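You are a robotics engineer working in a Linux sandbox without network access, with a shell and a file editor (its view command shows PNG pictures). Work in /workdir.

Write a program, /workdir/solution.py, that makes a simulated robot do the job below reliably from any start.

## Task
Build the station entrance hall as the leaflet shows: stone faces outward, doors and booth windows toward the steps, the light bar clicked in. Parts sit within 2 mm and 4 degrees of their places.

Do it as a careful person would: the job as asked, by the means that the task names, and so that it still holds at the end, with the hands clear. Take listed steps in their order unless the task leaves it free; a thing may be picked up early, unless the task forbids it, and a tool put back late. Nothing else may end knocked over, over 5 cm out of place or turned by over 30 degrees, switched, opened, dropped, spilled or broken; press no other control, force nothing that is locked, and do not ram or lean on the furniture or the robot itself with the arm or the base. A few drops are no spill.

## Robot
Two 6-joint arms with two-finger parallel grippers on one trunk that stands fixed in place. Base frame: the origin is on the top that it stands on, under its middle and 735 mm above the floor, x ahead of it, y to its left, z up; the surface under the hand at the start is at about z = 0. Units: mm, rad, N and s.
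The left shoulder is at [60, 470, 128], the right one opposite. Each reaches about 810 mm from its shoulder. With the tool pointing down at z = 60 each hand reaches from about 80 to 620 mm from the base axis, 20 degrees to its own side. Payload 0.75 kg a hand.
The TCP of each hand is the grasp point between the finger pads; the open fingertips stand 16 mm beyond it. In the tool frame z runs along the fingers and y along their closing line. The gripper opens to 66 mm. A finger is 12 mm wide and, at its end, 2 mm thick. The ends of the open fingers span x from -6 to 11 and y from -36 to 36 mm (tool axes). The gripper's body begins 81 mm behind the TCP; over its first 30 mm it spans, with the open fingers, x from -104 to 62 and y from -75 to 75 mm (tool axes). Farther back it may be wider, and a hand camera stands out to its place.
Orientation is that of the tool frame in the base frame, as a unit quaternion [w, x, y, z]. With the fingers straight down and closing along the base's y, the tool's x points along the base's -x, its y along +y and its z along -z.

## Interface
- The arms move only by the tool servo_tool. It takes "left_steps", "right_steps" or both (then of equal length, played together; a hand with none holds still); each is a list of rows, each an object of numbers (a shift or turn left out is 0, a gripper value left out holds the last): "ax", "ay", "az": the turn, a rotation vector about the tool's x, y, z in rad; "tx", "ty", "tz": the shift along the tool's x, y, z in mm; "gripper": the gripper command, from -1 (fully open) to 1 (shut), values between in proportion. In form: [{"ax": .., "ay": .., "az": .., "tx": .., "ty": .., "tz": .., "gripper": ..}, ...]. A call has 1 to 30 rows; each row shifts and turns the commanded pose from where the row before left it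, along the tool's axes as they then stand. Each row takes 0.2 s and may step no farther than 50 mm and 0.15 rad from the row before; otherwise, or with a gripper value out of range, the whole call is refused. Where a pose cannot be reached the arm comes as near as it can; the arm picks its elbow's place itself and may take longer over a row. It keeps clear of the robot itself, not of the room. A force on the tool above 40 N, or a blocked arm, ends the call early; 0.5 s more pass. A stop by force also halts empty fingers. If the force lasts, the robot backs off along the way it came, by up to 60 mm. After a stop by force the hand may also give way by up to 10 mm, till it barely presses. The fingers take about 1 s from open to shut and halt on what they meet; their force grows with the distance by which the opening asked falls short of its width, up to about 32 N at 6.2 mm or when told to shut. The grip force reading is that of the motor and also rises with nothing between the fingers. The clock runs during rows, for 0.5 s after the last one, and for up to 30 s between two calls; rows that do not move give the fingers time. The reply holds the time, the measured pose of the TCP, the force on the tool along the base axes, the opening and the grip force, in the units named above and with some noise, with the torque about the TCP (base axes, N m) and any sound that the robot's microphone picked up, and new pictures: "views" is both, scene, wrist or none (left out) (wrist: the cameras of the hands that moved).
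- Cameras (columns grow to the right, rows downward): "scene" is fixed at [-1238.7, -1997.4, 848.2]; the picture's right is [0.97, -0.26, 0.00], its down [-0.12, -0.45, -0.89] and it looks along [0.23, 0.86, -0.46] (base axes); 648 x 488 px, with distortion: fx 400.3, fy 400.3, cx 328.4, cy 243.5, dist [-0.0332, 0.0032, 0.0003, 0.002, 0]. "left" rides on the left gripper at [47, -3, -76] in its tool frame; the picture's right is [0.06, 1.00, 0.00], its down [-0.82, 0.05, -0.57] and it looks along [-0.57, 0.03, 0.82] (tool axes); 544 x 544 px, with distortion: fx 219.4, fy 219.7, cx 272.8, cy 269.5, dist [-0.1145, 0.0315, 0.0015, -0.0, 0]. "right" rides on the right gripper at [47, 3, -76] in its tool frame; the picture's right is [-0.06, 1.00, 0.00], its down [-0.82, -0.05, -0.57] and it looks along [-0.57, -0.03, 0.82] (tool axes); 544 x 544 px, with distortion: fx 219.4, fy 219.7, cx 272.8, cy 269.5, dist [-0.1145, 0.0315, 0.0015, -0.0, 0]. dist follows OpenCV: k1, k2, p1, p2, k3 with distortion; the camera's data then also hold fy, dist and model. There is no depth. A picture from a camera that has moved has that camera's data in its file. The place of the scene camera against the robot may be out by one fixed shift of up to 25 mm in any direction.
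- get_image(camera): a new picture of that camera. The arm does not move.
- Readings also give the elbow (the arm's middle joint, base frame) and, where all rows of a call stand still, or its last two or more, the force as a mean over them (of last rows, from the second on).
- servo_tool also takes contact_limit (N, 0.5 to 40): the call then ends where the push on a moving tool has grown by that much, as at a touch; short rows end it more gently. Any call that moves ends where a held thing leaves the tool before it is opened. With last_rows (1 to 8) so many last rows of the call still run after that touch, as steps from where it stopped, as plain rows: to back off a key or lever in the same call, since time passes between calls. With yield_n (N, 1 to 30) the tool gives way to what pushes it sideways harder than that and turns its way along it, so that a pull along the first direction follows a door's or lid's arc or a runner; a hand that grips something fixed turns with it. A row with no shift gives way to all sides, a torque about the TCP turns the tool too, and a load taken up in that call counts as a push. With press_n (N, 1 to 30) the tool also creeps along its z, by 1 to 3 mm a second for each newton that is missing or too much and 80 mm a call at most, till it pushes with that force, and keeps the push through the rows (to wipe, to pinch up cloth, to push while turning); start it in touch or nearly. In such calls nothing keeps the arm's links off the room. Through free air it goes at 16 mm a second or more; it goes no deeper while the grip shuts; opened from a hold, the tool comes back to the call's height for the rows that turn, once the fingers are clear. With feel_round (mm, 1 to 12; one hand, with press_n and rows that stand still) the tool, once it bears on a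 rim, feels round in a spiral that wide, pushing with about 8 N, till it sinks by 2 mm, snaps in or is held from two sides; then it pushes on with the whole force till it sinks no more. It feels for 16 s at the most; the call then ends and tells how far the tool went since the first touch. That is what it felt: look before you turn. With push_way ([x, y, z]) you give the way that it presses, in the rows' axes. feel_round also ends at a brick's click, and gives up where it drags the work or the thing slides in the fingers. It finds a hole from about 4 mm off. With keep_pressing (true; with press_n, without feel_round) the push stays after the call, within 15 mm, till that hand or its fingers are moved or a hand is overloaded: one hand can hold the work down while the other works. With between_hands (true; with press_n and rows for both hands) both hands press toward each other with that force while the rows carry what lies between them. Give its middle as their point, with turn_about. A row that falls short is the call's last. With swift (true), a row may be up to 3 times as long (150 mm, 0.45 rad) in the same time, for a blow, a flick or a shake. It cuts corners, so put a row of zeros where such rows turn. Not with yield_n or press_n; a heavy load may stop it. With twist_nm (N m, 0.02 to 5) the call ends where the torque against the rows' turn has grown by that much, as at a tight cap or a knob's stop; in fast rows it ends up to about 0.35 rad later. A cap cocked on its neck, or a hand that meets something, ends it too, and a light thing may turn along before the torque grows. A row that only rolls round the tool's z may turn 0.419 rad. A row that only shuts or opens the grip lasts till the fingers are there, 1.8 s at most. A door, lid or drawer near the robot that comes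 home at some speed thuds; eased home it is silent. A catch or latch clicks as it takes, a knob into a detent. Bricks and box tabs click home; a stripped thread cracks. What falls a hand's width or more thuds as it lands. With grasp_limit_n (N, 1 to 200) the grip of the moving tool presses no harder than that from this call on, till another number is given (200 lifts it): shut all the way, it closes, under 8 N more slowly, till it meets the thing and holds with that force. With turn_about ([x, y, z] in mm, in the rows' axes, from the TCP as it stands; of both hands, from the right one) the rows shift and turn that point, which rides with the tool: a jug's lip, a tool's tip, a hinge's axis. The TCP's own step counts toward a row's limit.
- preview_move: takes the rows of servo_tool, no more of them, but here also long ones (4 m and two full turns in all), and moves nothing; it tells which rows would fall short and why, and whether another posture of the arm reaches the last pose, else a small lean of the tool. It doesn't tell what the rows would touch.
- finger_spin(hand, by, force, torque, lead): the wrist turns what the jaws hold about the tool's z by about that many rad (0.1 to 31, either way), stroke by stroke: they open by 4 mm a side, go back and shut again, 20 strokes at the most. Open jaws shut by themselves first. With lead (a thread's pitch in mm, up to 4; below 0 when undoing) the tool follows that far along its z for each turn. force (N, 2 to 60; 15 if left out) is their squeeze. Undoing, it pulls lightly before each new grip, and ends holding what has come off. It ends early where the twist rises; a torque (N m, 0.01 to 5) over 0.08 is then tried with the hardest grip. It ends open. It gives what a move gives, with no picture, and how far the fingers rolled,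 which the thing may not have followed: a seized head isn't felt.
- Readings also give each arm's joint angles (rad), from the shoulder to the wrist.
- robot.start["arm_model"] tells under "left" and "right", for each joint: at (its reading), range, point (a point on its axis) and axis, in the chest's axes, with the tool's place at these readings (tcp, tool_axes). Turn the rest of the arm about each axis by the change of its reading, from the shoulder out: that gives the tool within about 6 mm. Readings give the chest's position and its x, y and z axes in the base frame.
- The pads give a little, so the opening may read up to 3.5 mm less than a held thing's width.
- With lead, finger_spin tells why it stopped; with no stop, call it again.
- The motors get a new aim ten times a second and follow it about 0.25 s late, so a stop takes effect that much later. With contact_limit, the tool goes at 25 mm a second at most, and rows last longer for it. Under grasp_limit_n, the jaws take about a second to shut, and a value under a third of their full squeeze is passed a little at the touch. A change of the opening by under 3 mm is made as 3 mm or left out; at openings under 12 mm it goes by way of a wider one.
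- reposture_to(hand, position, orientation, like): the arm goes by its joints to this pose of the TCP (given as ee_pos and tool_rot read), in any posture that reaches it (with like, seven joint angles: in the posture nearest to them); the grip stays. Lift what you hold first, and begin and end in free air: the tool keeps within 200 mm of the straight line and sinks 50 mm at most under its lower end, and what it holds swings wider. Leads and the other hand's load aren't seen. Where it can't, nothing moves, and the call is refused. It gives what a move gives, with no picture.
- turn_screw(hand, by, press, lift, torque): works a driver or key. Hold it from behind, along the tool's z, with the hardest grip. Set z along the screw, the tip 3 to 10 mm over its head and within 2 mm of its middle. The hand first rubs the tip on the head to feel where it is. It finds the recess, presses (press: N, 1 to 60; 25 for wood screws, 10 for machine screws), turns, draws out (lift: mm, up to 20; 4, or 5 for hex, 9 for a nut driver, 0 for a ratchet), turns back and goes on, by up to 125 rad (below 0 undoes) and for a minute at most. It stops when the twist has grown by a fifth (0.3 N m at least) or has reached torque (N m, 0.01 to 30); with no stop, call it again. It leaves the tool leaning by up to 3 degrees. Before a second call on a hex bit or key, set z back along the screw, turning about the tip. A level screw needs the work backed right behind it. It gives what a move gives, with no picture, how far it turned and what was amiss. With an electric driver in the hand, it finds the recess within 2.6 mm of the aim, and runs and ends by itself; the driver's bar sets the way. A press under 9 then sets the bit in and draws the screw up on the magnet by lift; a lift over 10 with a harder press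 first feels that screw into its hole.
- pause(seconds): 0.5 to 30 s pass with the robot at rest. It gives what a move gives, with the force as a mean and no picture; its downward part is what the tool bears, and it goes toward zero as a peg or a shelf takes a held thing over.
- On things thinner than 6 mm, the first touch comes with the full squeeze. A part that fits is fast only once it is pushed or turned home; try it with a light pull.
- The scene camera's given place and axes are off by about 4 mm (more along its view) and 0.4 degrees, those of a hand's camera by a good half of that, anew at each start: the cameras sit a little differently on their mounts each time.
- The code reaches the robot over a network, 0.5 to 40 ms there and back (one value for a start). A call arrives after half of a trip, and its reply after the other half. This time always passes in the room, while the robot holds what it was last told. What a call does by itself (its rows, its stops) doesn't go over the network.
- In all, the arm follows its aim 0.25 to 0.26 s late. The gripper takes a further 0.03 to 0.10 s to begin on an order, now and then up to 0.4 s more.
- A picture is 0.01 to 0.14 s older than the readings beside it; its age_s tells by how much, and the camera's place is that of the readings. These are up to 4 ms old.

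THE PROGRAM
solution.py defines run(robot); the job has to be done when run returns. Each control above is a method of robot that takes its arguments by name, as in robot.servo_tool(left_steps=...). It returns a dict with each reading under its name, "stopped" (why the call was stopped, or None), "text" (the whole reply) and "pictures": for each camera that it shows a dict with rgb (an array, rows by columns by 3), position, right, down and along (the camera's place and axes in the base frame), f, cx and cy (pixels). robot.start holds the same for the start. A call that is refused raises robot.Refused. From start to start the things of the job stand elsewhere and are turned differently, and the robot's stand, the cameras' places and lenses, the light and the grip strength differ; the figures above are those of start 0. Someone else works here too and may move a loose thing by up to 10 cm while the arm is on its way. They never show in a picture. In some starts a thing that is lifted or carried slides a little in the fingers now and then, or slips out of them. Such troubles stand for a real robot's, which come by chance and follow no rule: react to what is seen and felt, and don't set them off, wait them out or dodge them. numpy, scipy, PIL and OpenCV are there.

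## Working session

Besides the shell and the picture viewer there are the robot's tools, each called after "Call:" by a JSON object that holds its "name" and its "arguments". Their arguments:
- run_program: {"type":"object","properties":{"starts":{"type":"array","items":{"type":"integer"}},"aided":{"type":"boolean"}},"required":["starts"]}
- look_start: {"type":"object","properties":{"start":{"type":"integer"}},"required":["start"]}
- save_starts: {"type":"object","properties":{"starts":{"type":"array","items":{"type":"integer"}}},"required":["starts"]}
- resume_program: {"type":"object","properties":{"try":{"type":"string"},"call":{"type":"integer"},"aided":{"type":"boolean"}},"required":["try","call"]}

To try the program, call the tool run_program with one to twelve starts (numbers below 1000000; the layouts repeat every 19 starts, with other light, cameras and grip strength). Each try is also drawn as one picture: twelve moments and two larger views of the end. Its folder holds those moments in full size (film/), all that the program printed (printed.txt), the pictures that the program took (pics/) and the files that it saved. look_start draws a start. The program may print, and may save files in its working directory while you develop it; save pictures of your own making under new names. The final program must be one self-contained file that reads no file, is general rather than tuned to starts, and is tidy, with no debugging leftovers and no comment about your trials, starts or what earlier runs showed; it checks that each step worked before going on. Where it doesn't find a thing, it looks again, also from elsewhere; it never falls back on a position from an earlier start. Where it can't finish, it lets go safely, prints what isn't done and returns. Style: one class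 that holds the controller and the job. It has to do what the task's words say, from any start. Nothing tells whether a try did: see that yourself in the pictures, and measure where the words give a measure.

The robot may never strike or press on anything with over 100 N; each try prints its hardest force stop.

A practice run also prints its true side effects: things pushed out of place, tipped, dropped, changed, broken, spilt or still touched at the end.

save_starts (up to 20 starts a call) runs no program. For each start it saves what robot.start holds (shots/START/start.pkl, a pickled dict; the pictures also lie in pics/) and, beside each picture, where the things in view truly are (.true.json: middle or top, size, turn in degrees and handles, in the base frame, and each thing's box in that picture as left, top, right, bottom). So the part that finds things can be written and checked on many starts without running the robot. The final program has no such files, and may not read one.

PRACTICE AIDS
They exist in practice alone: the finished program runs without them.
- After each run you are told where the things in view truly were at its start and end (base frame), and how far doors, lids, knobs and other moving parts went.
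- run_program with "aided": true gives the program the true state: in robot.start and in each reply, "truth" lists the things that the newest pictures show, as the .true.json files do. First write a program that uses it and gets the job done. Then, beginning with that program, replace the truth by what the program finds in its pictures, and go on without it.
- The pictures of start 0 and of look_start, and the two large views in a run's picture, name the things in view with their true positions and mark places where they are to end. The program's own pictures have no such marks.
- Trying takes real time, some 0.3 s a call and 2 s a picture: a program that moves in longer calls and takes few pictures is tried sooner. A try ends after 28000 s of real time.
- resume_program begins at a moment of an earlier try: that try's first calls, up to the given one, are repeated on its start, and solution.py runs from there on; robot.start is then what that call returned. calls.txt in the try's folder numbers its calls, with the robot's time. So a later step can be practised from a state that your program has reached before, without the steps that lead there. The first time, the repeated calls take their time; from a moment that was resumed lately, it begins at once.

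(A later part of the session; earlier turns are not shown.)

```bash
cd /workdir; cat src/d_vision.py src/d_vision2.py src/e_control.py
```

```text
# -------------------------------------------------------------------- vision

COLUMNS = 544
SPAN = 8.0  # so many pixels along an edge count as one measurement


def project(lens, points):
    """The pixels of points given in the camera's frame."""
    fx, fy, cx, cy, k1, k2, p1, p2 = lens
    z = np.maximum(points[..., 2], 1e-3)
    x, y = points[..., 0] / z, points[..., 1] / z
    r = np.minimum(x * x + y * y, 9)
    g = 1 + r * (k1 + k2 * r)
    return np.stack([fx * (x * g + 2 * p1 * x * y + p2 * (r + 2 * x * x)) + cx,
                     fy * (y * g + p1 * (r + 2 * y * y) + 2 * p2 * x * y) + cy], -1)


def rays_of(lens, pixels):
    rays = np.concatenate([(pixels - lens[2:4]) / lens[:2], np.ones_like(pixels[..., :1])], -1)
    for _ in range(20):
        rays[..., :2] -= 0.9 * (project(lens, rays) - pixels) / lens[:2]
    return rays / np.linalg.norm(rays, axis=-1, keepdims=True)


def pick(image, pixels):
    pixels = pixels.astype(np.float32)
    return cv2.remap(image, pixels[..., 0], pixels[..., 1], cv2.INTER_CUBIC,
                     borderMode=cv2.BORDER_REPLICATE)


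def outline(view, thing, others):
    """The edge points of a body that should show in a view, with their expected contrast."""
    s, M = thing.shape, inverse(view.T) @ thing.T
    P = carry(M, s.points)
    front1, front2 = (((n @ M[:3, :3].T) * P).sum(1) < 0 for n in (s.n1, s.n2))
    uv = project(view.lens, P)
    k = np.flatnonzero(((front1 != front2) | (front1 & ((s.n1 * s.n2).sum(1) < 0.8))) & (P[:, 2] > 10)
                       & (uv.min(1) > 5) & (uv[:, 0] < COLUMNS - 6) & (uv[:, 1] < 440))
    P, uv, along = P[k], uv[k], s.along[k] @ M[:3, :3].T
    tangent = (project(view.lens, P + 0.1 * along) - uv) / 0.1
    length = np.linalg.norm(tangent, axis=1) + 1e-9
    normal = tangent[:, ::-1] * (-1, 1) / length[:, None]
    side = np.cross(P, along)
    side /= np.linalg.norm(side, axis=1, keepdims=True) + 1e-9
    rate = ((project(view.lens, P + 0.2 * side) - uv) * normal).sum(1, keepdims=True) / 0.2 + 1e-9
    probes = np.vstack([P + side / rate * d for d in (-1, 1, 0, -4, 4)])
    distance = np.linalg.norm(probes, axis=1)
    bodies = [thing] + [b for b in others if b is not thing] + view.screens
    rays = probes / distance[:, None] @ view.T[:3, :3].T
    hit = cast(bodies, view.T[:3, 3], rays)
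    reach, who, stuff, distance, slant = (a.reshape(5, -1) for a in (*hit[:3], distance, -(rays * hit[3]).sum(1)))
    colour = shade(hit[2], hit[3]).reshape(5, len(k), 3)
    contrast = colour[1] - colour[0]
    ok = ((reach[2] > distance[2] - 0.6) & (stuff != HIDDEN).all(0) & (who[:2] == 0).any(0)
          & ((who[:2] != 0).any(0) | (slant[:2] > 0.2).all(0)) & (length > 0.2) & (np.abs(contrast).max(1) > 12)
          & ((who[:2] == 0) | (reach[:2] > distance[2] - 1.5)).all(0))
    contrast *= (stuff[:2] != ANY).all(0)[:, None]
    return Record(view=view, thing=thing, index=k[ok], points=s.points[k[ok]], uv=uv[ok],
                  normal=normal[ok], contrast=contrast[ok], gain=(side * rate)[ok], depth=P[ok, 2],
                  span=np.minimum(length[ok], SPAN) / SPAN)


def find_edges(line, reach, count=4):
    """Adds to an outline the offsets and strengths of the edges found across it."""
    steps = np.arange(-reach - 1.5, reach + 1.6, 0.5)
    across = line.uv[:, None] + steps[:, None] * line.normal[:, None]
    tangent = line.normal[:, None, ::-1] * (1, -1)
    profile = sum(pick(line.view.image, across + s * tangent) for s in (-1, 0, 1)) / 3
    light = (np.maximum(profile, 0) / 255) ** 2.2
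    after, before = light[:, 3:] + light[:, 2:-1], light[:, 1:-2] + light[:, :-3]
    size = np.linalg.norm(line.contrast, axis=1, keepdims=True)
    slope = np.where(size > 45, np.einsum('nkc,nc->nk', after - before, line.contrast / (size + 1e-9)),
                     np.linalg.norm(after - before, axis=2))
    a, b, c = slope[:, :-2], slope[:, 1:-1], slope[:, 2:]
    strength = b * 58 * ((after + before).mean(2)[:, 1:-1] / 4 + 0.004) ** -0.545
    strength *= (b > a) & (b >= c) & (strength > 5)
    place = steps[2:-3] + 0.25 + 0.25 * np.clip((a - c) / np.minimum(a - 2 * b + c, -1e-6), -2, 2)
    best = np.argsort(-strength, 1)[:, :count]
    line.offsets = np.take_along_axis(place, best, 1)
    line.strengths = np.minimum(np.abs(np.take_along_axis(strength, best, 1)), 60) ** 1.5
    return line


def agreement(line, M, sigma):
    """Each outline point's miss in pixels and its weight, with the body at M in the camera."""
    P = carry(M, line.points)
    miss = line.offsets - ((line.gain * P).sum(1) * line.depth / P[:, 2])[:, None]
    weight = line.strengths * np.exp(-0.5 * (miss / sigma) ** 2)
    total = weight.sum(1)
    return (weight * miss).sum(1) / (total + 1e-9), total / (total + 40)


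def leverage(line, item):
    """How far a nudge of the line's body, or of its view, moves each point across the outline."""
    P, g = carry(line.thing.T, line.points), line.gain @ line.view.T[:3, :3].T
    return np.c_[g, np.cross(P - item.T[:3, 3], g)] * (1 if item is line.thing else -1)


def fit(views, things, others):
    """Moves the views, and the things that are free, till outlines and pictures agree.

    The search across the outlines begins as wide as the poses are in doubt and then narrows. Each view
    and thing gets the count of its measurements, the share of them that were found, and its covariance.
    """
    free = [item for item in views + things if item.info is not None]
    slot = {id(item): slice(6 * i, 6 * i + 6) for i, item in enumerate(free)}
    world = list({id(b): b for b in things + others}.values())
    for scale in (1, 0.4, 0.16, 0.06):
        lines = [line for view in views for thing in things for line in [outline(view, thing, world)] if len(line.uv)]
        for line in lines:
            line.free = [item for item in (line.thing, line.view) if item.info is not None]
            spread = sum(((J @ np.linalg.inv(item.info)) * J).sum(1).mean()
                         for item in line.free for J in [leverage(line, item)])
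            line.sigma = scale * min(np.sqrt(spread), 7)
            find_edges(line, max(round(2 * line.sigma), 3))
        for shrink in (1, 0.75, 0.55):
            H, pull = np.zeros((6 * len(free),) * 2), np.zeros(6 * len(free))
            for item in free:
                H[slot[id(item)], slot[id(item)]] = item.info
                pull[slot[id(item)]] = item.info @ offset(item.prior, item.T)
            for line in lines:
                sigma = max(line.sigma, 1.3) * shrink
                line.miss, line.weight = agreement(line, inverse(line.view.T) @ line.thing.T, sigma)
                J = np.zeros((len(line.uv), len(pull)))
                for item in line.free:
                    J[:, slot[id(item)]] = leverage(line, item)
                weighted = J.T * line.span * line.weight / sigma ** 2
                H += weighted @ J
                pull += weighted @ line.miss
            step = np.linalg.solve(H, pull)
            for item in free:
                item.T = nudge(item.T, step[slot[id(item)]])
        if all(line.sigma <= 1.3 for line in lines):
            break
    spread = np.linalg.inv(H)
    for item in views + things:
        own = [line for line in lines if item is line.thing or item is line.view]
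        item.count = sum(line.span.sum() for line in own)
        item.share = sum(line.span @ line.weight for line in own) / max(item.count, 1)
        item.spread = spread[slot[id(item)], slot[id(item)]] if item.info is not None else None
    return lines

# Searching goes by colour: a pose scores where its pixels fit the part better than they fit
# what is known to stand there. Colours are binned by red/green, blue/green and brightness.

TONE_LOW, TONE_STEP, TONE_BINS = np.array([-0.9, -0.9, 2.5]), np.array([0.03, 0.03, 0.1]), (60, 42, 32)
STRANGE = 5.0
ROWS = 400


def tone(rgb):
    r, g, b = np.moveaxis(np.log(rgb + 4), -1, 0)
    return np.stack([r - g, b - g, (r + g + b) / 3], -1)


def facing(normal_z):
    return (normal_z > 0.25).astype(int) + (normal_z > 0.7)


def oddness_table():
    """How odd each binned colour is for each stuff, on an upright, a sloping and a level face."""
    tones = TONE_LOW + (np.indices(TONE_BINS).reshape(3, -1).T + 0.5) * TONE_STEP
    table = np.zeros((len(COLOURS), 3, len(tones)), np.float32)
    for stuff, (level, shadow) in product(range(len(COLOURS)), enumerate((1, 0.45, 0))):
        usual = tone(COLOURS[stuff])
        hue = 0.035 + 0.03 * shadow + 0.13 * np.abs(usual[:2]).max() + 0.05 * max(4.5 - usual[2], 0)
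        miss = tones - usual - shadow * np.array([0.01, -0.08, -0.66])
        miss /= np.c_[np.full((len(miss), 2), hue), np.where(miss[:, 2] < 0, 0.45, 0.2 + 0.15 * shadow)]
        table[stuff, level] = np.minimum(2.5 * np.log1p((miss ** 2).sum(1) / 3) + 0.5 * shadow, STRANGE)
    table[ANY] = 1.5
    return table


ODDNESS = oddness_table()


def digest(view, bodies):
    """Renders the known bodies into a view and bins its colours, freed of their cast."""
    grid = np.stack(np.meshgrid(np.arange(0.5, COLUMNS, 2), np.arange(0.5, ROWS, 2)), -1)
    view.rays = rays_of(view.lens, grid).reshape(-1, 3) @ view.T[:3, :3].T
    view.reach, view.stuff, view.level = np.full(len(view.rays), np.inf), *np.zeros((2, len(view.rays)), int)
    paint(view, view.screens + bodies)
    tones = tone(view.image[:ROWS])
    plain = np.isin(view.stuff, (MAT, TABLE))
    tints = (tones[::2, ::2].reshape(-1, 3) - tone(COLOURS)[view.stuff])[plain]
    tints = tints[(np.abs(tints) < (0.2, 0.16, 0.6)).all(1)]
    tones -= np.median(tints, 0) + (0, 0, 0.02) if len(tints) > 2000 else 0
    view.bins = np.ravel_multi_index(np.moveaxis(((tones - TONE_LOW) / TONE_STEP).astype(int), -1, 0),
                                     TONE_BINS, 'clip').ravel()
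    rows, columns = np.indices(tones.shape[:2]) // 2
    view.cell = (rows * grid.shape[1] + columns).ravel().astype(np.int32)


def paint(view, bodies):
    reach, _, stuff, normal = cast(bodies, view.T[:3, 3], view.rays)
    k = reach < view.reach
    view.reach[k], view.stuff[k], view.level[k] = reach[k], stuff[k], facing(normal[k, 2])
    view.odd = None


def sight(view, points):
    """The pixel's index for points in the camera's frame, and whether nothing known hides them."""
    u, v = np.moveaxis((project(view.lens.astype(np.float32), points) + 0.5).astype(int), -1, 0)
    inside = (points[..., 2] > 10) & (u >= 0) & (u < COLUMNS) & (v >= 0) & (v < ROWS)
    pixel = (v * COLUMNS + u) * inside
    distance = np.sqrt(np.einsum('...i,...i', points, points))
    return pixel, inside & (distance < view.reach[view.cell[pixel]] + 6), distance


def oddness(view):
    """How odd each pixel is for the known bodies at it or next to it, lit or in shadow."""
    if view.odd is None:
        view.odd, width = STRANGE, COLUMNS // 2
        for step in (0, -1, 1, -width, width):
            cell = np.clip(view.cell + step, 0, len(view.stuff) - 1)
            lit, shaded = (ODDNESS[view.stuff[cell], level, view.bins] for level in (view.level[cell], 0))
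            view.odd = np.minimum(view.odd, np.minimum(lit, shaded + 0.5) + 0.5 * bool(step))
    return view.odd


def evidence(views, form, poses, thin=1):
    """For each pose of a shape, how much better it explains the views, and its area in them."""
    points, normals, stuffs, areas = (a[::thin] for a in vars(form.skin).values())
    gain, area = np.zeros((2, len(poses)))
    level = facing(poses[:, 2, :3] @ normals.T)
    for view in views:
        M = (inverse(view.T) @ poses).astype(np.float32)
        middle = M[:, :3, :3] @ form.middle + M[:, :3, 3]
        k = np.flatnonzero((middle[:, 2] > 0) & (middle[:, 1] < middle[:, 2]) & ((middle ** 2).sum(1) < 520 ** 2))
        turn = M[k, :3, :3].transpose(0, 2, 1)
        P = points.astype(np.float32) @ turn + M[k, None, :3, 3]
        pixel, seen, distance = sight(view, P)
        slant = np.maximum(-np.einsum('...i,...i', P, normals.astype(np.float32) @ turn), 0) / distance
        weight = seen * slant * areas * thin * (view.lens[0] / np.maximum(distance, 100)) ** 2
        gain[k] += (weight * (oddness(view)[pixel] - ODDNESS[stuffs, level[k], view.bins[pixel]])).sum(1)
        area[k] += weight.sum(1)
    return gain, area


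def promise(views, form, points):
    """How well the colours seen at each point speak for a shape there."""
    best = ODDNESS[np.unique(form.skin.stuffs)].min((0, 1))
    total, count = np.zeros((2, len(points)))
    for view in views:
        pixel, seen, distance = sight(view, carry(inverse(view.T), points).astype(np.float32))
        seen &= distance < 520
        total += seen * (oddness(view)[pixel] - best[view.bins[pixel]] - 1)
        count += seen
    return np.maximum(total / (count + 1.5), 0)


def marks(views, wall):
    """Two votes on a wall: that its front is the face with the light pediments, and that it has red doors."""
    bays = np.arange(-2, 3) * 30.6
    bays, votes = bays[np.abs(bays) < wall.shape.high[0]], np.zeros(2)
    spots = ((-3, 87.5), (3, 87.5), (-15.3, 87.5), (15.3, 87.5), (-4, 29), (4, 29))
    for view, side in product(views, (-1, 1)):
        M = inverse(view.T) @ wall.T
        P = carry(M, [[(x + dx, 3.2 * side, z) for dx, z in spots] for x in bays])
        _, seen, distance = sight(view, P)
        red, _, light = tone(np.maximum(pick(view.image, project(view.lens, P)), 0)).T
        weight = np.maximum(-side * P[:, 0] @ M[:3, 1] / distance[:, 0] - 0.3, 0)
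        relief = light[:2].mean(0) - light[2:4].mean(0)
        votes += (-side * (weight * seen[:, :4].all(1)) @ np.clip(relief / 0.06 - 1, -1, 1),
                  (weight * seen[:, 4:].all(1) * (np.abs(bays) < 40)) @ np.clip(red[4:].mean(0) / 0.2 - 1, -1, 1))
    return votes


def spun(poses, turns, form):
    """Poses turned about the shape's middle by rotation vectors in world axes."""
    result = poses.copy()
    result[:, :3, :3] = Rotation.from_rotvec(turns).as_matrix() @ poses[:, :3, :3]
    result[:, :3, 3] += (poses[:, :3, :3] - result[:, :3, :3]) @ form.middle
    return result


def jittered(poses, spread, random):
    """Poses nudged at random with this covariance."""
    x = random.multivariate_normal(np.zeros(6), spread, len(poses))
    result = poses.copy()
    result[:, :3, :3] = Rotation.from_rotvec(x[:, 3:]).as_matrix() @ poses[:, :3, :3]
    result[:, :3, 3] += x[:, :3]
    return result


def evolve(poses, rate, vary, rounds=14, keep=24):
    """Improves poses by varying the best of them, by less and less; returns the best one."""
    scores = rate(poses, 5)
    poses = poses[np.argsort(-scores)[:keep * 6]]
    scores = rate(poses, 1)
    for scale in np.geomspace(1, 0.12, rounds):
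        best = np.argsort(-scores)[:max(int(keep * scale), 5)]
        young = vary(poses[np.resize(best, 130)], scale)
        poses, scores = np.vstack([poses[best], young]), np.r_[scores[best], rate(young, 1)]
    return poses[scores.argmax()]


# ---------------------------------------------------------------- controller

# Spreads of an arm's errors: joint zeros, sag per N m, the shoulder's pose, the camera's mount.
ARM_SPREADS = np.r_[[3 * DEG] * 6, [0.3 * DEG] * 6, 3, 3, 4, [0.4 * DEG] * 3, [2.5] * 3, [0.3 * DEG] * 3]
# The first sight of the plate fixes the world's frame, so both shoulders may be off together.
COMMON_ERROR = np.zeros((3, 48))
COMMON_ERROR[0, [12, 36]] = COMMON_ERROR[1, [13, 37]] = 40
COMMON_ERROR[2, [17, 41, 36]] = np.array([1, 1, -2 * SHOULDER['left'][1]]) * 5 * DEG
ERROR_PRIOR = np.diag(np.tile(ARM_SPREADS, 2) ** 2) + COMMON_ERROR.T @ COMMON_ERROR
JOINT_LEVERS = np.array([450, 450, 350, 200, 250, 100])
MARGIN = 18
MODEL_NOISE = np.linalg.inv(tightness(0.25, 0.06))
HOMES = {'right': frame((270, -430, 260), downward(0)),
         'left': frame((250, 400, 260), downward(-40 * DEG, 20 * DEG))}
# Where to look for the plate; bearing, slant and distance of the looks at it; spots and bearings of a survey.
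PLATE_LOOKS = ((330, -250), (330, -420), (330, -80), (220, -250))
CALIBRATION_LOOKS = {'right': ((0, 10, 330), (60, 20, 290), (120, 0, 270), (170, -15, 270), (60, -20, 280),
                               (-30, 20, 280), (-80, 0, 260)),
                     'left': ((-65, 35, 390), (-45, 45, 370), (-85, 50, 360))}
SURVEYS = {'right': ((250, -480, 0), (440, -470, -30), (130, -280, 60), (120, -80, 60), (270, -30, 30), (430, -40, 60)),
           'left': ((130, 110, -60), (280, 130, -90), (440, 130, -30), (380, 40, -90))}


class Trouble(Exception):
    """A step did not work."""


class Builder:
    """Drives the robot and builds the hall."""

    def __init__(self, robot):
        self.robot = robot
        self.random = np.random.default_rng(1)
        self.errors, self.doubt, self.fixes = np.zeros(48), ERROR_PRIOR, []
        self.arms = [Record(name=name, slot=slice(24 * i, 24 * i + 24), aim=None, held=None, hold=None)
                     for i, name in enumerate(HANDS)]
        self.right, self.left = self.arms
        self.read(robot.start)
        for arm in self.arms:
            picture = robot.start['pictures'][arm.name]
            u, _, v = np.linalg.svd(np.c_[picture['right'], picture['down'], picture['along']])
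            arm.mount = inverse(chain(arm.name, arm.q)[0]) @ frame(picture['position'], u @ v)
            arm.lens = np.r_[picture['f'], picture['fy'], picture['cx'], picture['cy'], picture['dist'][:4]]
        self.scenery = [body(form, np.eye(4)) for form in ROOM]
        self.plate, self.keep_out, self.things, self.views, self.mirages = None, [], [], [], {}

    # ---- readings and calibration

    def read(self, reply):
        """Takes in a reply; the joint angles are sharpened by the pose that comes with them."""
        self.reply = reply
        for arm in self.arms:
            q = np.delete(reply[arm.name + '_joint angles'], 2) * JOINT_SIGNS[arm.name]
            turn = Rotation.from_quat(np.roll(reply[arm.name + '_tool_rot'], -1)).as_matrix()
            T, points, axes = chain(arm.name, q)
            J = jacobian(points, axes, T[:3, 3])
            weighted = J.T @ tightness(0.08, 0.05)
            miss = offset(frame(reply[arm.name + '_ee_pos'], turn), T)
            arm.q = q + np.linalg.solve(weighted @ J + np.eye(6) / 0.0004 ** 2, weighted @ miss)
            arm.aim = arm.q if arm.aim is None else arm.aim
            arm.opening = reply[arm.name + '_grip_width']
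            arm.force = np.array(reply[arm.name + '_contact_force'])
            if arm.held is not None:
                arm.held.T = self.tool(arm) @ arm.hold

    def shoulder_error(self, arm):
        return nudge(frame(SHOULDER[arm.name]), self.errors[arm.slot][12:18]) @ frame(-SHOULDER[arm.name])

    def joint_error(self, arm, q):
        return self.errors[arm.slot][:6] + self.errors[arm.slot][6:12] * gravity_torques(arm.name, q)

    def tool(self, arm, q=None):
        """Where the tool truly is at these joint readings."""
        q = arm.q if q is None else q
        return self.shoulder_error(arm) @ chain(arm.name, q + self.joint_error(arm, q))[0]

    def eye(self, arm):
        """The camera's pose in the tool's frame."""
        return nudge(arm.mount, self.errors[arm.slot][18:])

    def readings_for(self, arm, T):
        """The joint readings at which the tool is truly at T, or None out of range."""
        q = joints_of(arm.name, inverse(self.shoulder_error(arm)) @ T)
        if q is None:
            return None
        q = q - self.joint_error(arm, q - self.joint_error(arm, q))
        q[5] = (q[5] + np.pi) % (2 * np.pi) - np.pi
        return q if ((q > JOINT_LOW) & (q < JOINT_HIGH)).all() else None

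    def camera(self, arm, q):
        """The camera's pose at these readings and how it depends on the arm's errors."""
        B = self.shoulder_error(arm)
        T, points, axes = chain(arm.name, q + self.joint_error(arm, q))
        T = B @ T
        C = T @ self.eye(arm)
        J = jacobian(carry(B, points), axes @ B[:3, :3].T, C[:3, 3])
        base = np.eye(6)
        base[:3, 3:] = -skew(C[:3, 3] - SHOULDER[arm.name])
        rates = np.zeros((6, len(self.errors)))
        rates[:, arm.slot] = np.hstack([J, J * gravity_torques(arm.name, q), base, np.kron(np.eye(2), T[:3, :3])])
        return C, rates

    def learn(self, view):
        """Refits the arms' errors, given one more view whose true pose has been found."""
        seen = np.linalg.inv(view.spread) - view.info
        place = nudge(view.T, np.linalg.solve(seen + 1e-4 * np.eye(6), view.info @ offset(view.T, view.prior)))
        self.fixes.append((view.arm, view.q, place, np.linalg.solve(np.eye(6) + seen @ MODEL_NOISE, seen)))
        early = sum(arm is view.arm for arm, *_ in self.fixes) < 6
        for _ in range(3 if early else 1):
            H = np.linalg.inv(ERROR_PRIOR)
            pull = -H @ self.errors
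            for arm, q, T, info in self.fixes:
                C, J = self.camera(arm, q)
                miss = offset(T, C)
                weighted = J.T @ info / (1 if early else 1 + miss @ info @ miss / 60)
                H, pull = H + weighted @ J, pull + weighted @ miss
            self.doubt = np.linalg.inv(H)
            self.errors = self.errors + self.doubt @ pull
        for fixture in self.scenery[:len(ROOM)]:
            fixture.T = self.shoulder_error(self.right)

    def blank(self, arm, q):
        """The view that an arm's camera has at these readings, still without a picture."""
        C, J = self.camera(arm, q)
        screens = [b for each in self.arms for b in self.limbs(each, q if each is arm else each.q, each.opening)]
        return Record(arm=arm, q=q, lens=arm.lens, T=C, prior=C, screens=screens,
                      info=np.linalg.inv(J @ self.doubt @ J.T + 4 * MODEL_NOISE))

    def snap(self, arm):
        view = self.blank(arm, arm.q)
        view.image = self.robot.get_image(camera=arm.name)['pictures'][arm.name]['rgb'].astype(np.float32)
        return view

    # ---- motion

    def rows(self, arm, poses, stretch=1):
        """The steps of the tool that lead its command through these poses."""
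        rows, T = [], chain(arm.name, arm.aim)[0]
        for pose in poses:
            way = offset(pose, T)
            n = int(max(np.linalg.norm(way[:3]) / 48, np.linalg.norm(way[3:]) / 0.145) / stretch) + 1
            for _ in range(n):
                row = np.r_[way[:3] @ T[:3, :3], way[3:] @ T[:3, :3]] / n
                rows.append(dict(zip(('tx', 'ty', 'tz', 'ax', 'ay', 'az'), row.tolist())))
                T = nudge(T, way / n)
        return rows

    def send(self, arm, aims, rest=0, **options):
        """Plays joint aims as rows; returns why the robot stopped early, if it did."""
        rows = self.rows(arm, [chain(arm.name, aim)[0] for aim in aims])
        rows += [{'tz': 0.0}] * rest
        for i in range(0, len(rows), 30):
            self.read(self.robot.servo_tool(**{arm.name + '_steps': rows[i:i + 30]}, **options))
            if 'out of reach' in self.reply['text']:
                arm.aim = arm.q + FRICTION_MIDDLE
                raise Trouble('the arm fell short')
            if self.reply['stopped']:
                break
        arm.aim = aims[-1] if len(aims) else arm.aim
        return self.reply['stopped']

    def follow(self, arm, path, rest=0, touching=False, **options):
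        """Leads the joints along a path of readings, each ahead by the lag that friction causes."""
        aims, at, aim, lead = [], arm.q, arm.aim, arm.aim - arm.q
        for q in path:
            moves = np.abs(q - at) > 0.05 * DEG
            lead = np.where(moves, FRICTION_MIDDLE + np.sign(q - at) * FRICTION_BAND, lead)
            aim, at = np.where(moves, q + lead, aim), np.where(moves, q, at)
            aims.append(aim)
        stopped = self.send(arm, aims, rest, **options)
        if stopped:
            arm.aim = arm.q + FRICTION_MIDDLE
        elif not touching:
            lag = arm.aim - arm.q
            lag = np.where(moves, lag + 0.6 * (lead - lag), lag)
            arm.aim = arm.q + np.clip(lag, FRICTION_MIDDLE - 1.3 * FRICTION_BAND,
                                      FRICTION_MIDDLE + 1.3 * FRICTION_BAND)
        return stopped

    def straight(self, arm, start, goal, step=30):
        """The readings along a straight way of the tool, or None where they leave the range."""
        way = offset(goal, start)
        n = int(max(np.linalg.norm(way[:3]) / step, np.linalg.norm(way[3:]) / (step * 0.004))) + 1
        path = [self.readings_for(arm, nudge(start, way * (i + 1) / n)) for i in range(n)]
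        return None if any(q is None for q in path) else path

    def glide(self, arm, goal, step=30, **options):
        path = self.straight(arm, self.tool(arm), goal, step)
        if path is None:
            raise Trouble('a pose is out of reach')
        return self.follow(arm, path, **options)

    def swing(self, arm, goal, **options):
        q = self.readings_for(arm, goal)
        if q is None:
            raise Trouble('a pose is out of reach')
        n = int(max(np.abs(q - arm.q).max() / 0.13, np.linalg.norm(offset(goal, self.tool(arm))[:3]) / 35)) + 1
        return self.follow(arm, list(np.linspace(arm.q, q, n + 1)[1:]), **options)

    def grip(self, arm, opening, **options):
        order = float(np.clip(1 - opening / 33, -1, 1))
        self.read(self.robot.servo_tool(**{arm.name + '_steps': [{'gripper': order}]}, **options))
```

```bash
cd /workdir; cat src/f_plan.py src/g_find.py src/h_survey.py
```

```text
    # ---- planning

    def limbs(self, arm, q, opening):
        """The hand and the forearm as bodies, at these readings."""
        B = self.shoulder_error(arm)
        T, points, axes = chain(arm.name, q + self.joint_error(arm, q))
        forearm = frame(points[3], np.c_[np.cross(axes[4], axes[3]), axes[4], axes[3]])
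        return hand_bodies(B @ T, opening) + [body(LOWER_ARM, B @ forearm)]

    def obstacles(self, arm, but=None):
        other = self.left if arm is self.right else self.right
        return (self.scenery + self.keep_out + self.limbs(other, other.q, other.opening)
                + [thing for thing in self.things if thing is not but and thing is not arm.held])

    def room(self, arm, path, opening=None):
        """The clearance of the arm, and of what it holds, at each of these readings."""
        clouds = []
        for q in path:
            bodies = self.limbs(arm, q, arm.opening if opening is None else opening)
            clouds.append(cloud(bodies + ([body(arm.held.shape, bodies[0].T @ arm.hold)] if arm.held else [])))
        return clearance(np.array(clouds), self.obstacles(arm))

    def leg(self, arm, a, b):
        """Readings from one stop to the next, closer together where it is tight; None if it is too tight.

        From an end to a stop above it the tool rises before it bends aside, and only has to keep its clearance.
        """
        if a.end is b.end:
            rise = a.rise + b.rise
            path = [self.readings_for(arm, shifted(a.end, rise * (t ** 2.5, t ** 2.5, t)))
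                    for t in np.linspace(0, 1, int(np.abs(rise).sum() / 9) + 2)]
            if any(q is None for q in path):
                return None
            path = np.array(path[::-1] if a.rise.any() else path)
        else:
            path = np.linspace(a.q, b.q, int(np.abs(b.q - a.q) @ JOINT_LEVERS / 22) + 2)
        moves = np.abs(np.diff(path, axis=0))
        way = np.r_[0, np.cumsum(moves @ JOINT_LEVERS)] * (a.end is not b.end)
        need = np.minimum(MARGIN, np.minimum(a.room + 0.15 * way, b.room + 0.15 * (way[-1] - way)) - 1.5)
        if len(path) > 3 and (self.room(arm, path[3::6]) < need[3::6]).any():
            return None
        room = self.room(arm, path)
        if (room < need).any():
            return None
        times = np.maximum(moves @ JOINT_LEVERS / np.clip(3 * room[1:], 20, 75), moves.max(1) / 0.14)
        times = np.r_[0, np.cumsum(times + 1e-6)]
        ticks = np.linspace(0, times[-1], int(times[-1]) + 2)[1:]
        return list(np.array([np.interp(ticks, times, joint) for joint in path.T]).T) + [b.q]

    def routes(self, arm, start, goal):
        """Clear ways between two sets of readings, by way of stops above them; the shortest first."""
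        ends, legs = [], {}
        for q in (start, goal):
            T = self.tool(arm, q)
            backs = (0, 70, 150) if nearness(T[:3, 3], SHOULDER[arm.name]) > 270 else (0, -40, -100)
            rises = [Z * up + inward(arm.name, T) * back for up, back in product((25, 70, 120, 190), backs)]
            stops = [Record(q=q, rise=0 * Z, end=T)]
            stops += [Record(q=via, rise=rise, end=T) for rise in rises for via in [self.readings_for(arm, shifted(T, rise))]
                      if via is not None and np.abs(via - q).max() < 1.5]
            for stop, room in zip(stops, self.room(arm, [stop.q for stop in stops])):
                stop.room = room
            ends.append([stop for stop in stops if stop.q is q or stop.room > 8])
        ways = [[ends[0][0], a, b, ends[1][0]] for a, b in product(*ends)]
        for way in sorted(ways, key=lambda w: (np.abs(np.diff([stop.q for stop in w], axis=0)) @ JOINT_LEVERS).sum()):
            pairs = {(id(a), id(b)): (a, b) for a, b in zip(way, way[1:]) if a is not b}
            for key in sorted(pairs, key=lambda key: key not in legs):
                if key not in legs:
                    legs[key] = self.leg(arm, *pairs[key])
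                if legs[key] is None:
                    break
            else:
                yield [q for key in pairs for q in legs[key]]

    def allowed(self, arm, path):
        """Whether the robot finds that this path from here keeps clear of its own body."""
        picks = np.unique((np.linspace(0, 1, 28) ** 1.3 * (len(path) - 1)).round().astype(int))
        poses = [chain(arm.name, path[i] + FRICTION_MIDDLE)[0] for i in picks]
        rows = self.rows(arm, [shifted(T, inward(arm.name, T) * min(1.5 * i, 6)) for i, T in enumerate(poses)], 20)
        try:
            return 'every row is in reach' in self.robot.preview_move(**{arm.name + '_steps': rows})['text']
        except self.robot.Refused:
            return True

    def travel(self, arm, goal, then=()):
        """Takes the arm to these readings by a clear way; False if there is none."""
        for path in islice(self.routes(arm, arm.q, goal), 3):
            if self.allowed(arm, path + list(then)):
                if self.follow(arm, path):
                    raise Trouble('the arm was stopped on its way: ' + self.reply['stopped'])
                return True
        return False

    def viewpoints(self, arm, target, distances, bearing=None, slants=(0, 20, 40)):
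        """Readings from which the hand's camera sees the target, with the camera's place."""
        toward = np.arctan2(*(target - SHOULDER[arm.name])[1::-1])
        for distance, slant, turn in product(distances, slants, (0, -40, 40, -80, 80, -130, 130)):
            R = downward((toward if bearing is None else bearing) + turn * DEG, slant * DEG)
            sight = np.array([0, -0.55, 1]) / np.hypot(0.55, 1)
            T = frame(target - R @ carry(self.eye(arm), sight * distance), R)
            q = self.readings_for(arm, T)
            if q is not None:
                yield q, carry(T, self.eye(arm)[:3, 3])

    # ---- finding things

    def floor(self, points):
        """The height of the table, the mat or the plate under these points."""
        if self.plate is None:
            return np.full(points.shape[:-1], MAT_TOP)
        heights, local = np.zeros(points.shape[:-1]), carry(inverse(self.plate.T), points)[..., :2]
        for s, top in ((MAT_BOARD, MAT_TOP), (PLATE, PLATE_TOP)):
            heights[((local > s.low[:2]) & (local < s.high[:2])).all(-1)] = top
        return heights

    def grounded(self, form, poses):
        """These poses, raised or lowered till the shape touches the floor."""
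        probes = form.probes[::len(form.probes) // 150 + 1]
        points = np.vstack([probes, form.corners]) @ poses[:, :3, :3].transpose(0, 2, 1) + poses[:, None, :3, 3]
        poses[:, 2, 3] -= (points[..., 2] - self.floor(points)).min(1)
        return poses

    def search(self, views, form, spots, rest, wrong):
        """The pose on the floor near these spots, and away from the wrong places, that best explains the views.

        The shape is tried lying as in the rotation rest and leaning from there; without rest, upright.
        """
        rng, size, n = self.random, form.high - form.low, 1200
        poses = spun(np.tile(frame() if rest is None else frame(R=rest), (n, 1, 1)), rng.uniform(0, 7, (n, 1)) * Z, form)
        inner = form.middle + 0.8 * (rng.choice(form.skin.points, n) - form.middle)
        poses[:, :3, 3] = rng.choice(spots, n) - (poses[:, :3, :3] @ inner[..., None])[..., 0]

        def vary(parents, scale):
            m = len(parents)
            turns = rng.normal(size=(m, 3)) * scale * 12 / (size.max() * 0.4 + 25)
            turns[:, :2] *= 0.6 * (rng.random((m, 1)) < 0.4) * (rest is not None)
            turns[:, 2] += (rng.random(m) < 0.15) * rng.integers(1, 4, m) * np.pi / 2
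            young = spun(parents, turns, form)
            young[:, :2, 3] += rng.normal(size=(m, 2)) * rng.random((m, 1)) * scale * (6 + size.max() / 10)
            return self.grounded(form, young)

        def rate(poses, thin):
            middles = poses[:, :3, :3] @ form.middle + poses[:, :3, 3]
            return evidence(views, form, poses, thin)[0] - 1e6 * (nearness(middles, wrong) < 20)

        return evolve(self.grounded(form, poses), rate, vary)

    def likely_spots(self, views, form, near, wrong):
        """Places on the floor, drawn by how well their colours speak for the shape."""
        spots = np.mgrid[-20:560:5.0, -700:400:5.0, 0:1].reshape(3, -1).T
        spots = spots[(nearness(spots, wrong) > 25) & (near is None or nearness(spots, near) < 20 + max(form.high))]
        if not len(spots):
            return spots
        spots[:, 2] = self.floor(spots)
        hope = np.max([promise(views, form, spots + Z * h) for h in {7, max(0.6 * form.high[2], 7)}], 0) ** 3
        return self.random.choice(spots, 500, p=hope / hope.sum()) if hope.any() else spots[:0]

    def find_plate(self, view):
        """Looks for the base plate in a view, and sets up the work board around it."""
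        wrong = []
        digest(view, self.scenery + [body(MAT_EVERYWHERE, frame())])
        for _ in range(4):
            spots = self.likely_spots([view], PLATE, None, wrong)
            if not len(spots):
                break
            T = self.search([view], PLATE, spots, None, wrong)
            self.plate = body(PLATE, T)
            self.scenery += [body(form, T) for form in BOARD] + [self.plate]
            if self.align(view) and np.linalg.norm(carry(view.prior @ inverse(view.T), T[:3, 3]) - T[:3, 3]) < 50:
                self.learn(view)
                return True
            view.T = view.prior
            self.plate, self.scenery = None, self.scenery[:len(ROOM)]
            wrong += list(carry(T, np.mgrid[-75:76:25, -50:51:25, 0:1].reshape(3, -1).T))
        return False

    def align(self, view):
        """Finds where a view was truly taken from, by what is known to be in it; False if it can't."""
        spread = np.linalg.inv(view.info)
        doubt = np.sqrt(np.trace(spread[3:, 3:]) + np.trace(spread[:3, :3]) / 300 ** 2)
        known = [self.plate] + [thing for thing in self.things if thing.done or view.arm is self.left]
        if doubt > 1.2 * DEG:
            def vary(parents, scale):
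                slips = self.random.multivariate_normal(np.zeros(6), spread, len(parents))
                return np.array([view.T @ inverse(nudge(view.T, x * scale * 0.4)) for x in slips]) @ parents

            blind = Record(**vars(view))
            digest(blind, self.scenery[:len(ROOM) + 1])
            blind.reach[blind.stuff != HIDDEN] = np.inf
            seeming = evolve(vary(np.tile(self.plate.T, (2500, 1, 1)), 2.5),
                             lambda poses, thin: evidence([blind], PLATE, poses, thin)[0], vary)
            view.T = self.plate.T @ inverse(seeming) @ view.T
            fit([view], [self.plate], self.scenery + self.things)
            fit([view], known, self.scenery + self.things)
        fit([view], known, self.scenery + self.things)
        return view.share > (0.7 if doubt > 1.2 * DEG else 0.6) and view.count > 100

    def register(self, view):
        """Learns from a view where it shows enough of what is known."""
        if self.align(view):
            self.learn(view)
        else:
            view.T = view.prior

    def refine(self, views, thing, info):
        """Fits a loose thing's pose to views that are taken as true."""
        thing.prior, thing.info = thing.T, info
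        fit([Record(**dict(vars(view), info=None)) for view in views], [thing], self.scenery + self.things)
        thing.info = None
        if thing.T[2, 2] > np.cos(3 * DEG):
            level = frame(thing.T[:3, 3], spin(Z * heading(thing.T)))
            thing.T = shifted(level, (thing.T[:3, :3] - level[:3, :3]) @ thing.shape.middle)

    def appraise(self, views, form, T):
        """A part fitted to digested views from this pose, with a merit from 0 to about 1."""
        thing, level = body(form, T, done=False, racked=False), T[2, 2] > 0.9999
        self.refine(views, thing, tightness((4, 4, 1), (0.05, 0.05, 6) if level else 6))
        (gain,), (area,) = evidence(views, form, thing.T[None])
        front, doors = marks(views, thing) if 'wall' in form.name else (0, 0)
        if front < -0.25 * level:
            thing.T = thing.T @ upright(0, 0, 0, np.pi)
        plausible = gain > max(0.9 * area, 300) and (doors > 0) == (form is DOOR_WALL)
        thing.merit = plausible * (thing.share + 0.05 * (gain / (area + 1) - 2) + 0.07 * level)
        return thing

    def locate(self, views, form, guess=None, wrong=()):
        """One more part of this shape in the digested views, near the guessed pose if there is one; or None."""
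        wrong, near = list(wrong), None if guess is None else carry(guess, form.middle)
        racks = [self.plate.T @ upright(x, y, MAT_TOP - PLATE_TOP) for w, _, x, y in RACKS
                 if abs(2 * form.high[0] - w) < 1 and form.high[2] > 90]
        tries = []
        for T in sorted(racks, key=lambda T: -evidence(views, form, T[None])[0][0])[:2] if guess is None else [guess]:
            tries.append(self.appraise(views, form, T))
            if tries[-1].merit > (0.45 if guess is None else 0.65) and max(form.high) > 50:
                tries[-1].racked = guess is None
                return tries[-1]
        rests = [spin(v * np.pi / 2) for v in (0 * X, X, 2 * X, Y, -X, -Y)[:{1: 6, 2: 4}.get(form.turns, 3)]]
        for _ in range(3 if near is None else 1):
            spots = self.likely_spots(views, form, near, wrong)
            for rest in ([None] + rests) * bool(len(spots)):
                tries.append(self.appraise(views, form, self.search(views, form, spots, rest, wrong)))
                if tries[-1].merit > 0.8 and near is None:
                    break
            best = max(tries, key=lambda thing: thing.merit, default=None)
            if best is None or best.merit > 0.5:
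                return best
            wrong += [carry(thing.T, form.middle) for thing in tries]
        return None

    # ---- looking

    def other(self, arm):
        return self.left if arm is self.right else self.right

    def park(self, arm):
        home = self.readings_for(arm, HOMES[arm.name])
        if np.abs(home - arm.q).max() > 0.1 and not self.travel(arm, home):
            raise Trouble(f'the {arm.name} arm has no clear way back')

    def look(self, arm, target, distances, bearing=None, slants=(0, 20, 40), apart=(), blockers=()):
        """A view of the target from a free place that is apart from others, or None."""
        self.park(self.other(arm))
        for q, place in self.viewpoints(arm, target, distances, bearing, slants):
            sightline = (target - place) / np.linalg.norm(target - place)
            hidden = cast(blockers, place, sightline[None])[0][0] < sightline @ (target - place)
            if not hidden and nearness(place, apart) > 90 and self.room(arm, [q])[0] > 12 and self.travel(arm, q):
                view = self.snap(arm)
                if self.plate is not None:
                    self.register(view)
                return view
        return None

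    def calibrate(self, arm, need):
        """Looks at the plate from several sides, till the arm's errors are known."""
        looks = CALIBRATION_LOOKS[arm.name]
        for tries, (bearing, slant, distance) in enumerate(looks * 2):
            if tries >= len(looks) and sum(fix[0] is arm for fix in self.fixes) >= need:
                break
            distance += 35 * (tries >= len(looks))
            view = self.look(arm, self.plate.T[:3, 3], distance + np.array([0, 40, 90]), bearing * DEG, (slant, slant + 15))
            self.views += [view] * (view is not None)
        if sum(fix[0] is arm for fix in self.fixes) < need:
            raise Trouble(f'the {arm.name} camera cannot be set against the plate')

    def set_up(self):
        """Finds the plate, calibrates both arms on it, and finds the parts."""
        self.keep_out = [body(UNSEEN, frame())]
        self.park(self.left)
        for x, y in PLATE_LOOKS:
            view = self.look(self.right, np.array([x, y, 0]), (380, 340), 0)
            if view is not None and self.find_plate(view):
                break
        else:
            raise Trouble('the base plate is not in sight')
        self.calibrate(self.right, 6)
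        self.survey(self.right, 0)
        self.calibrate(self.left, 3)
        if self.missing():
            self.survey(self.left, 0)
        self.keep_out = []

    def missing(self):
        """The shapes of the parts that are not accounted for, the largest first."""
        forms = [s.form for s in STEPS]
        for thing in self.things:
            del forms[[form is thing.shape for form in forms].index(True)]
        return sorted(forms, key=lambda form: -form.skin.areas.sum())

    def survey(self, arm, turn):
        """Looks over an arm's side of the table, and takes in the missing parts that show."""
        for x, y, bearing in SURVEYS[arm.name]:
            view = self.look(arm, np.array([x, y, 0]), (280, 320, 370), (bearing + turn) * DEG)
            self.views += [view] * (view is not None)
        self.take_in(self.views)

    def take_in(self, views):
        for view in views:
            digest(view, self.scenery + self.things)
        for form in self.missing():
            thing = self.locate(views, form, None, self.mirages.get(form.name, []))
            if thing is not None:
                self.things.append(thing)
                for view in views:
                    paint(view, [thing])

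    def forget(self, thing):
        self.things = [other for other in self.things if other is not thing]

    def inspect(self, thing):
        """Looks at a loose part from close by; returns it as it is found now, or None."""
        form, views = thing.shape, []
        middle = carry(thing.T, form.middle)
        distances = np.array([130, 170, 220]) + 0.6 * max(form.high)
        arms = sorted(self.arms, key=lambda arm: nearness(middle, SHOULDER[arm.name]) - 120 * (arm is self.right))
        for arm, slants in ((arms[0], (10, 30, -15)), (arms[0], (-15, 10, 30, 50)), (arms[1], (30, 10, 50))):
            if len(views) < 2:
                view = self.look(arm, middle, distances, None, slants, [v.T[:3, 3] for v in views],
                                 [other for other in self.things if other is not thing])
                views += [view] * (view is not None)
        self.forget(thing)
        for view in views:
            digest(view, self.scenery + self.things)
        found = self.locate(views, form, thing.T) if views else None
        if found is None and views:
            found = self.locate(views, form)
        if found is None:
            self.mirages[form.name] = [middle] + self.mirages.get(form.name, [])[:1]
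        else:
            if 'wall' in form.name and found.T[:3, 1] @ thing.T[:3, 1] < -0.9:
                found.T = found.T @ upright(0, 0, 0, np.pi)
            self.things.append(found)
        return found

    def loose(self, form):
        """A loose part of this shape, just seen from close by; the table is searched for it if need be."""
        searches = [(arm, turn) for turn in (0, 50, -50) for arm in self.arms]
        while True:
            for _ in range(3):
                things = [thing for thing in self.things if thing.shape is form and not thing.done]
                if things:
                    thing = min(things, key=lambda t: nearness(t.T[:3, 3], SHOULDER['right']))
                    thing = thing if thing.racked else self.inspect(thing)
                    if thing is not None:
                        thing.racked = False
                        return thing
            if not searches:
                raise Trouble(f'the {form.name} is not in sight')
            arm, turn = searches.pop(0)
            self.views = self.views[-8:] * (len(searches) < 5)
            self.survey(arm, turn)
```

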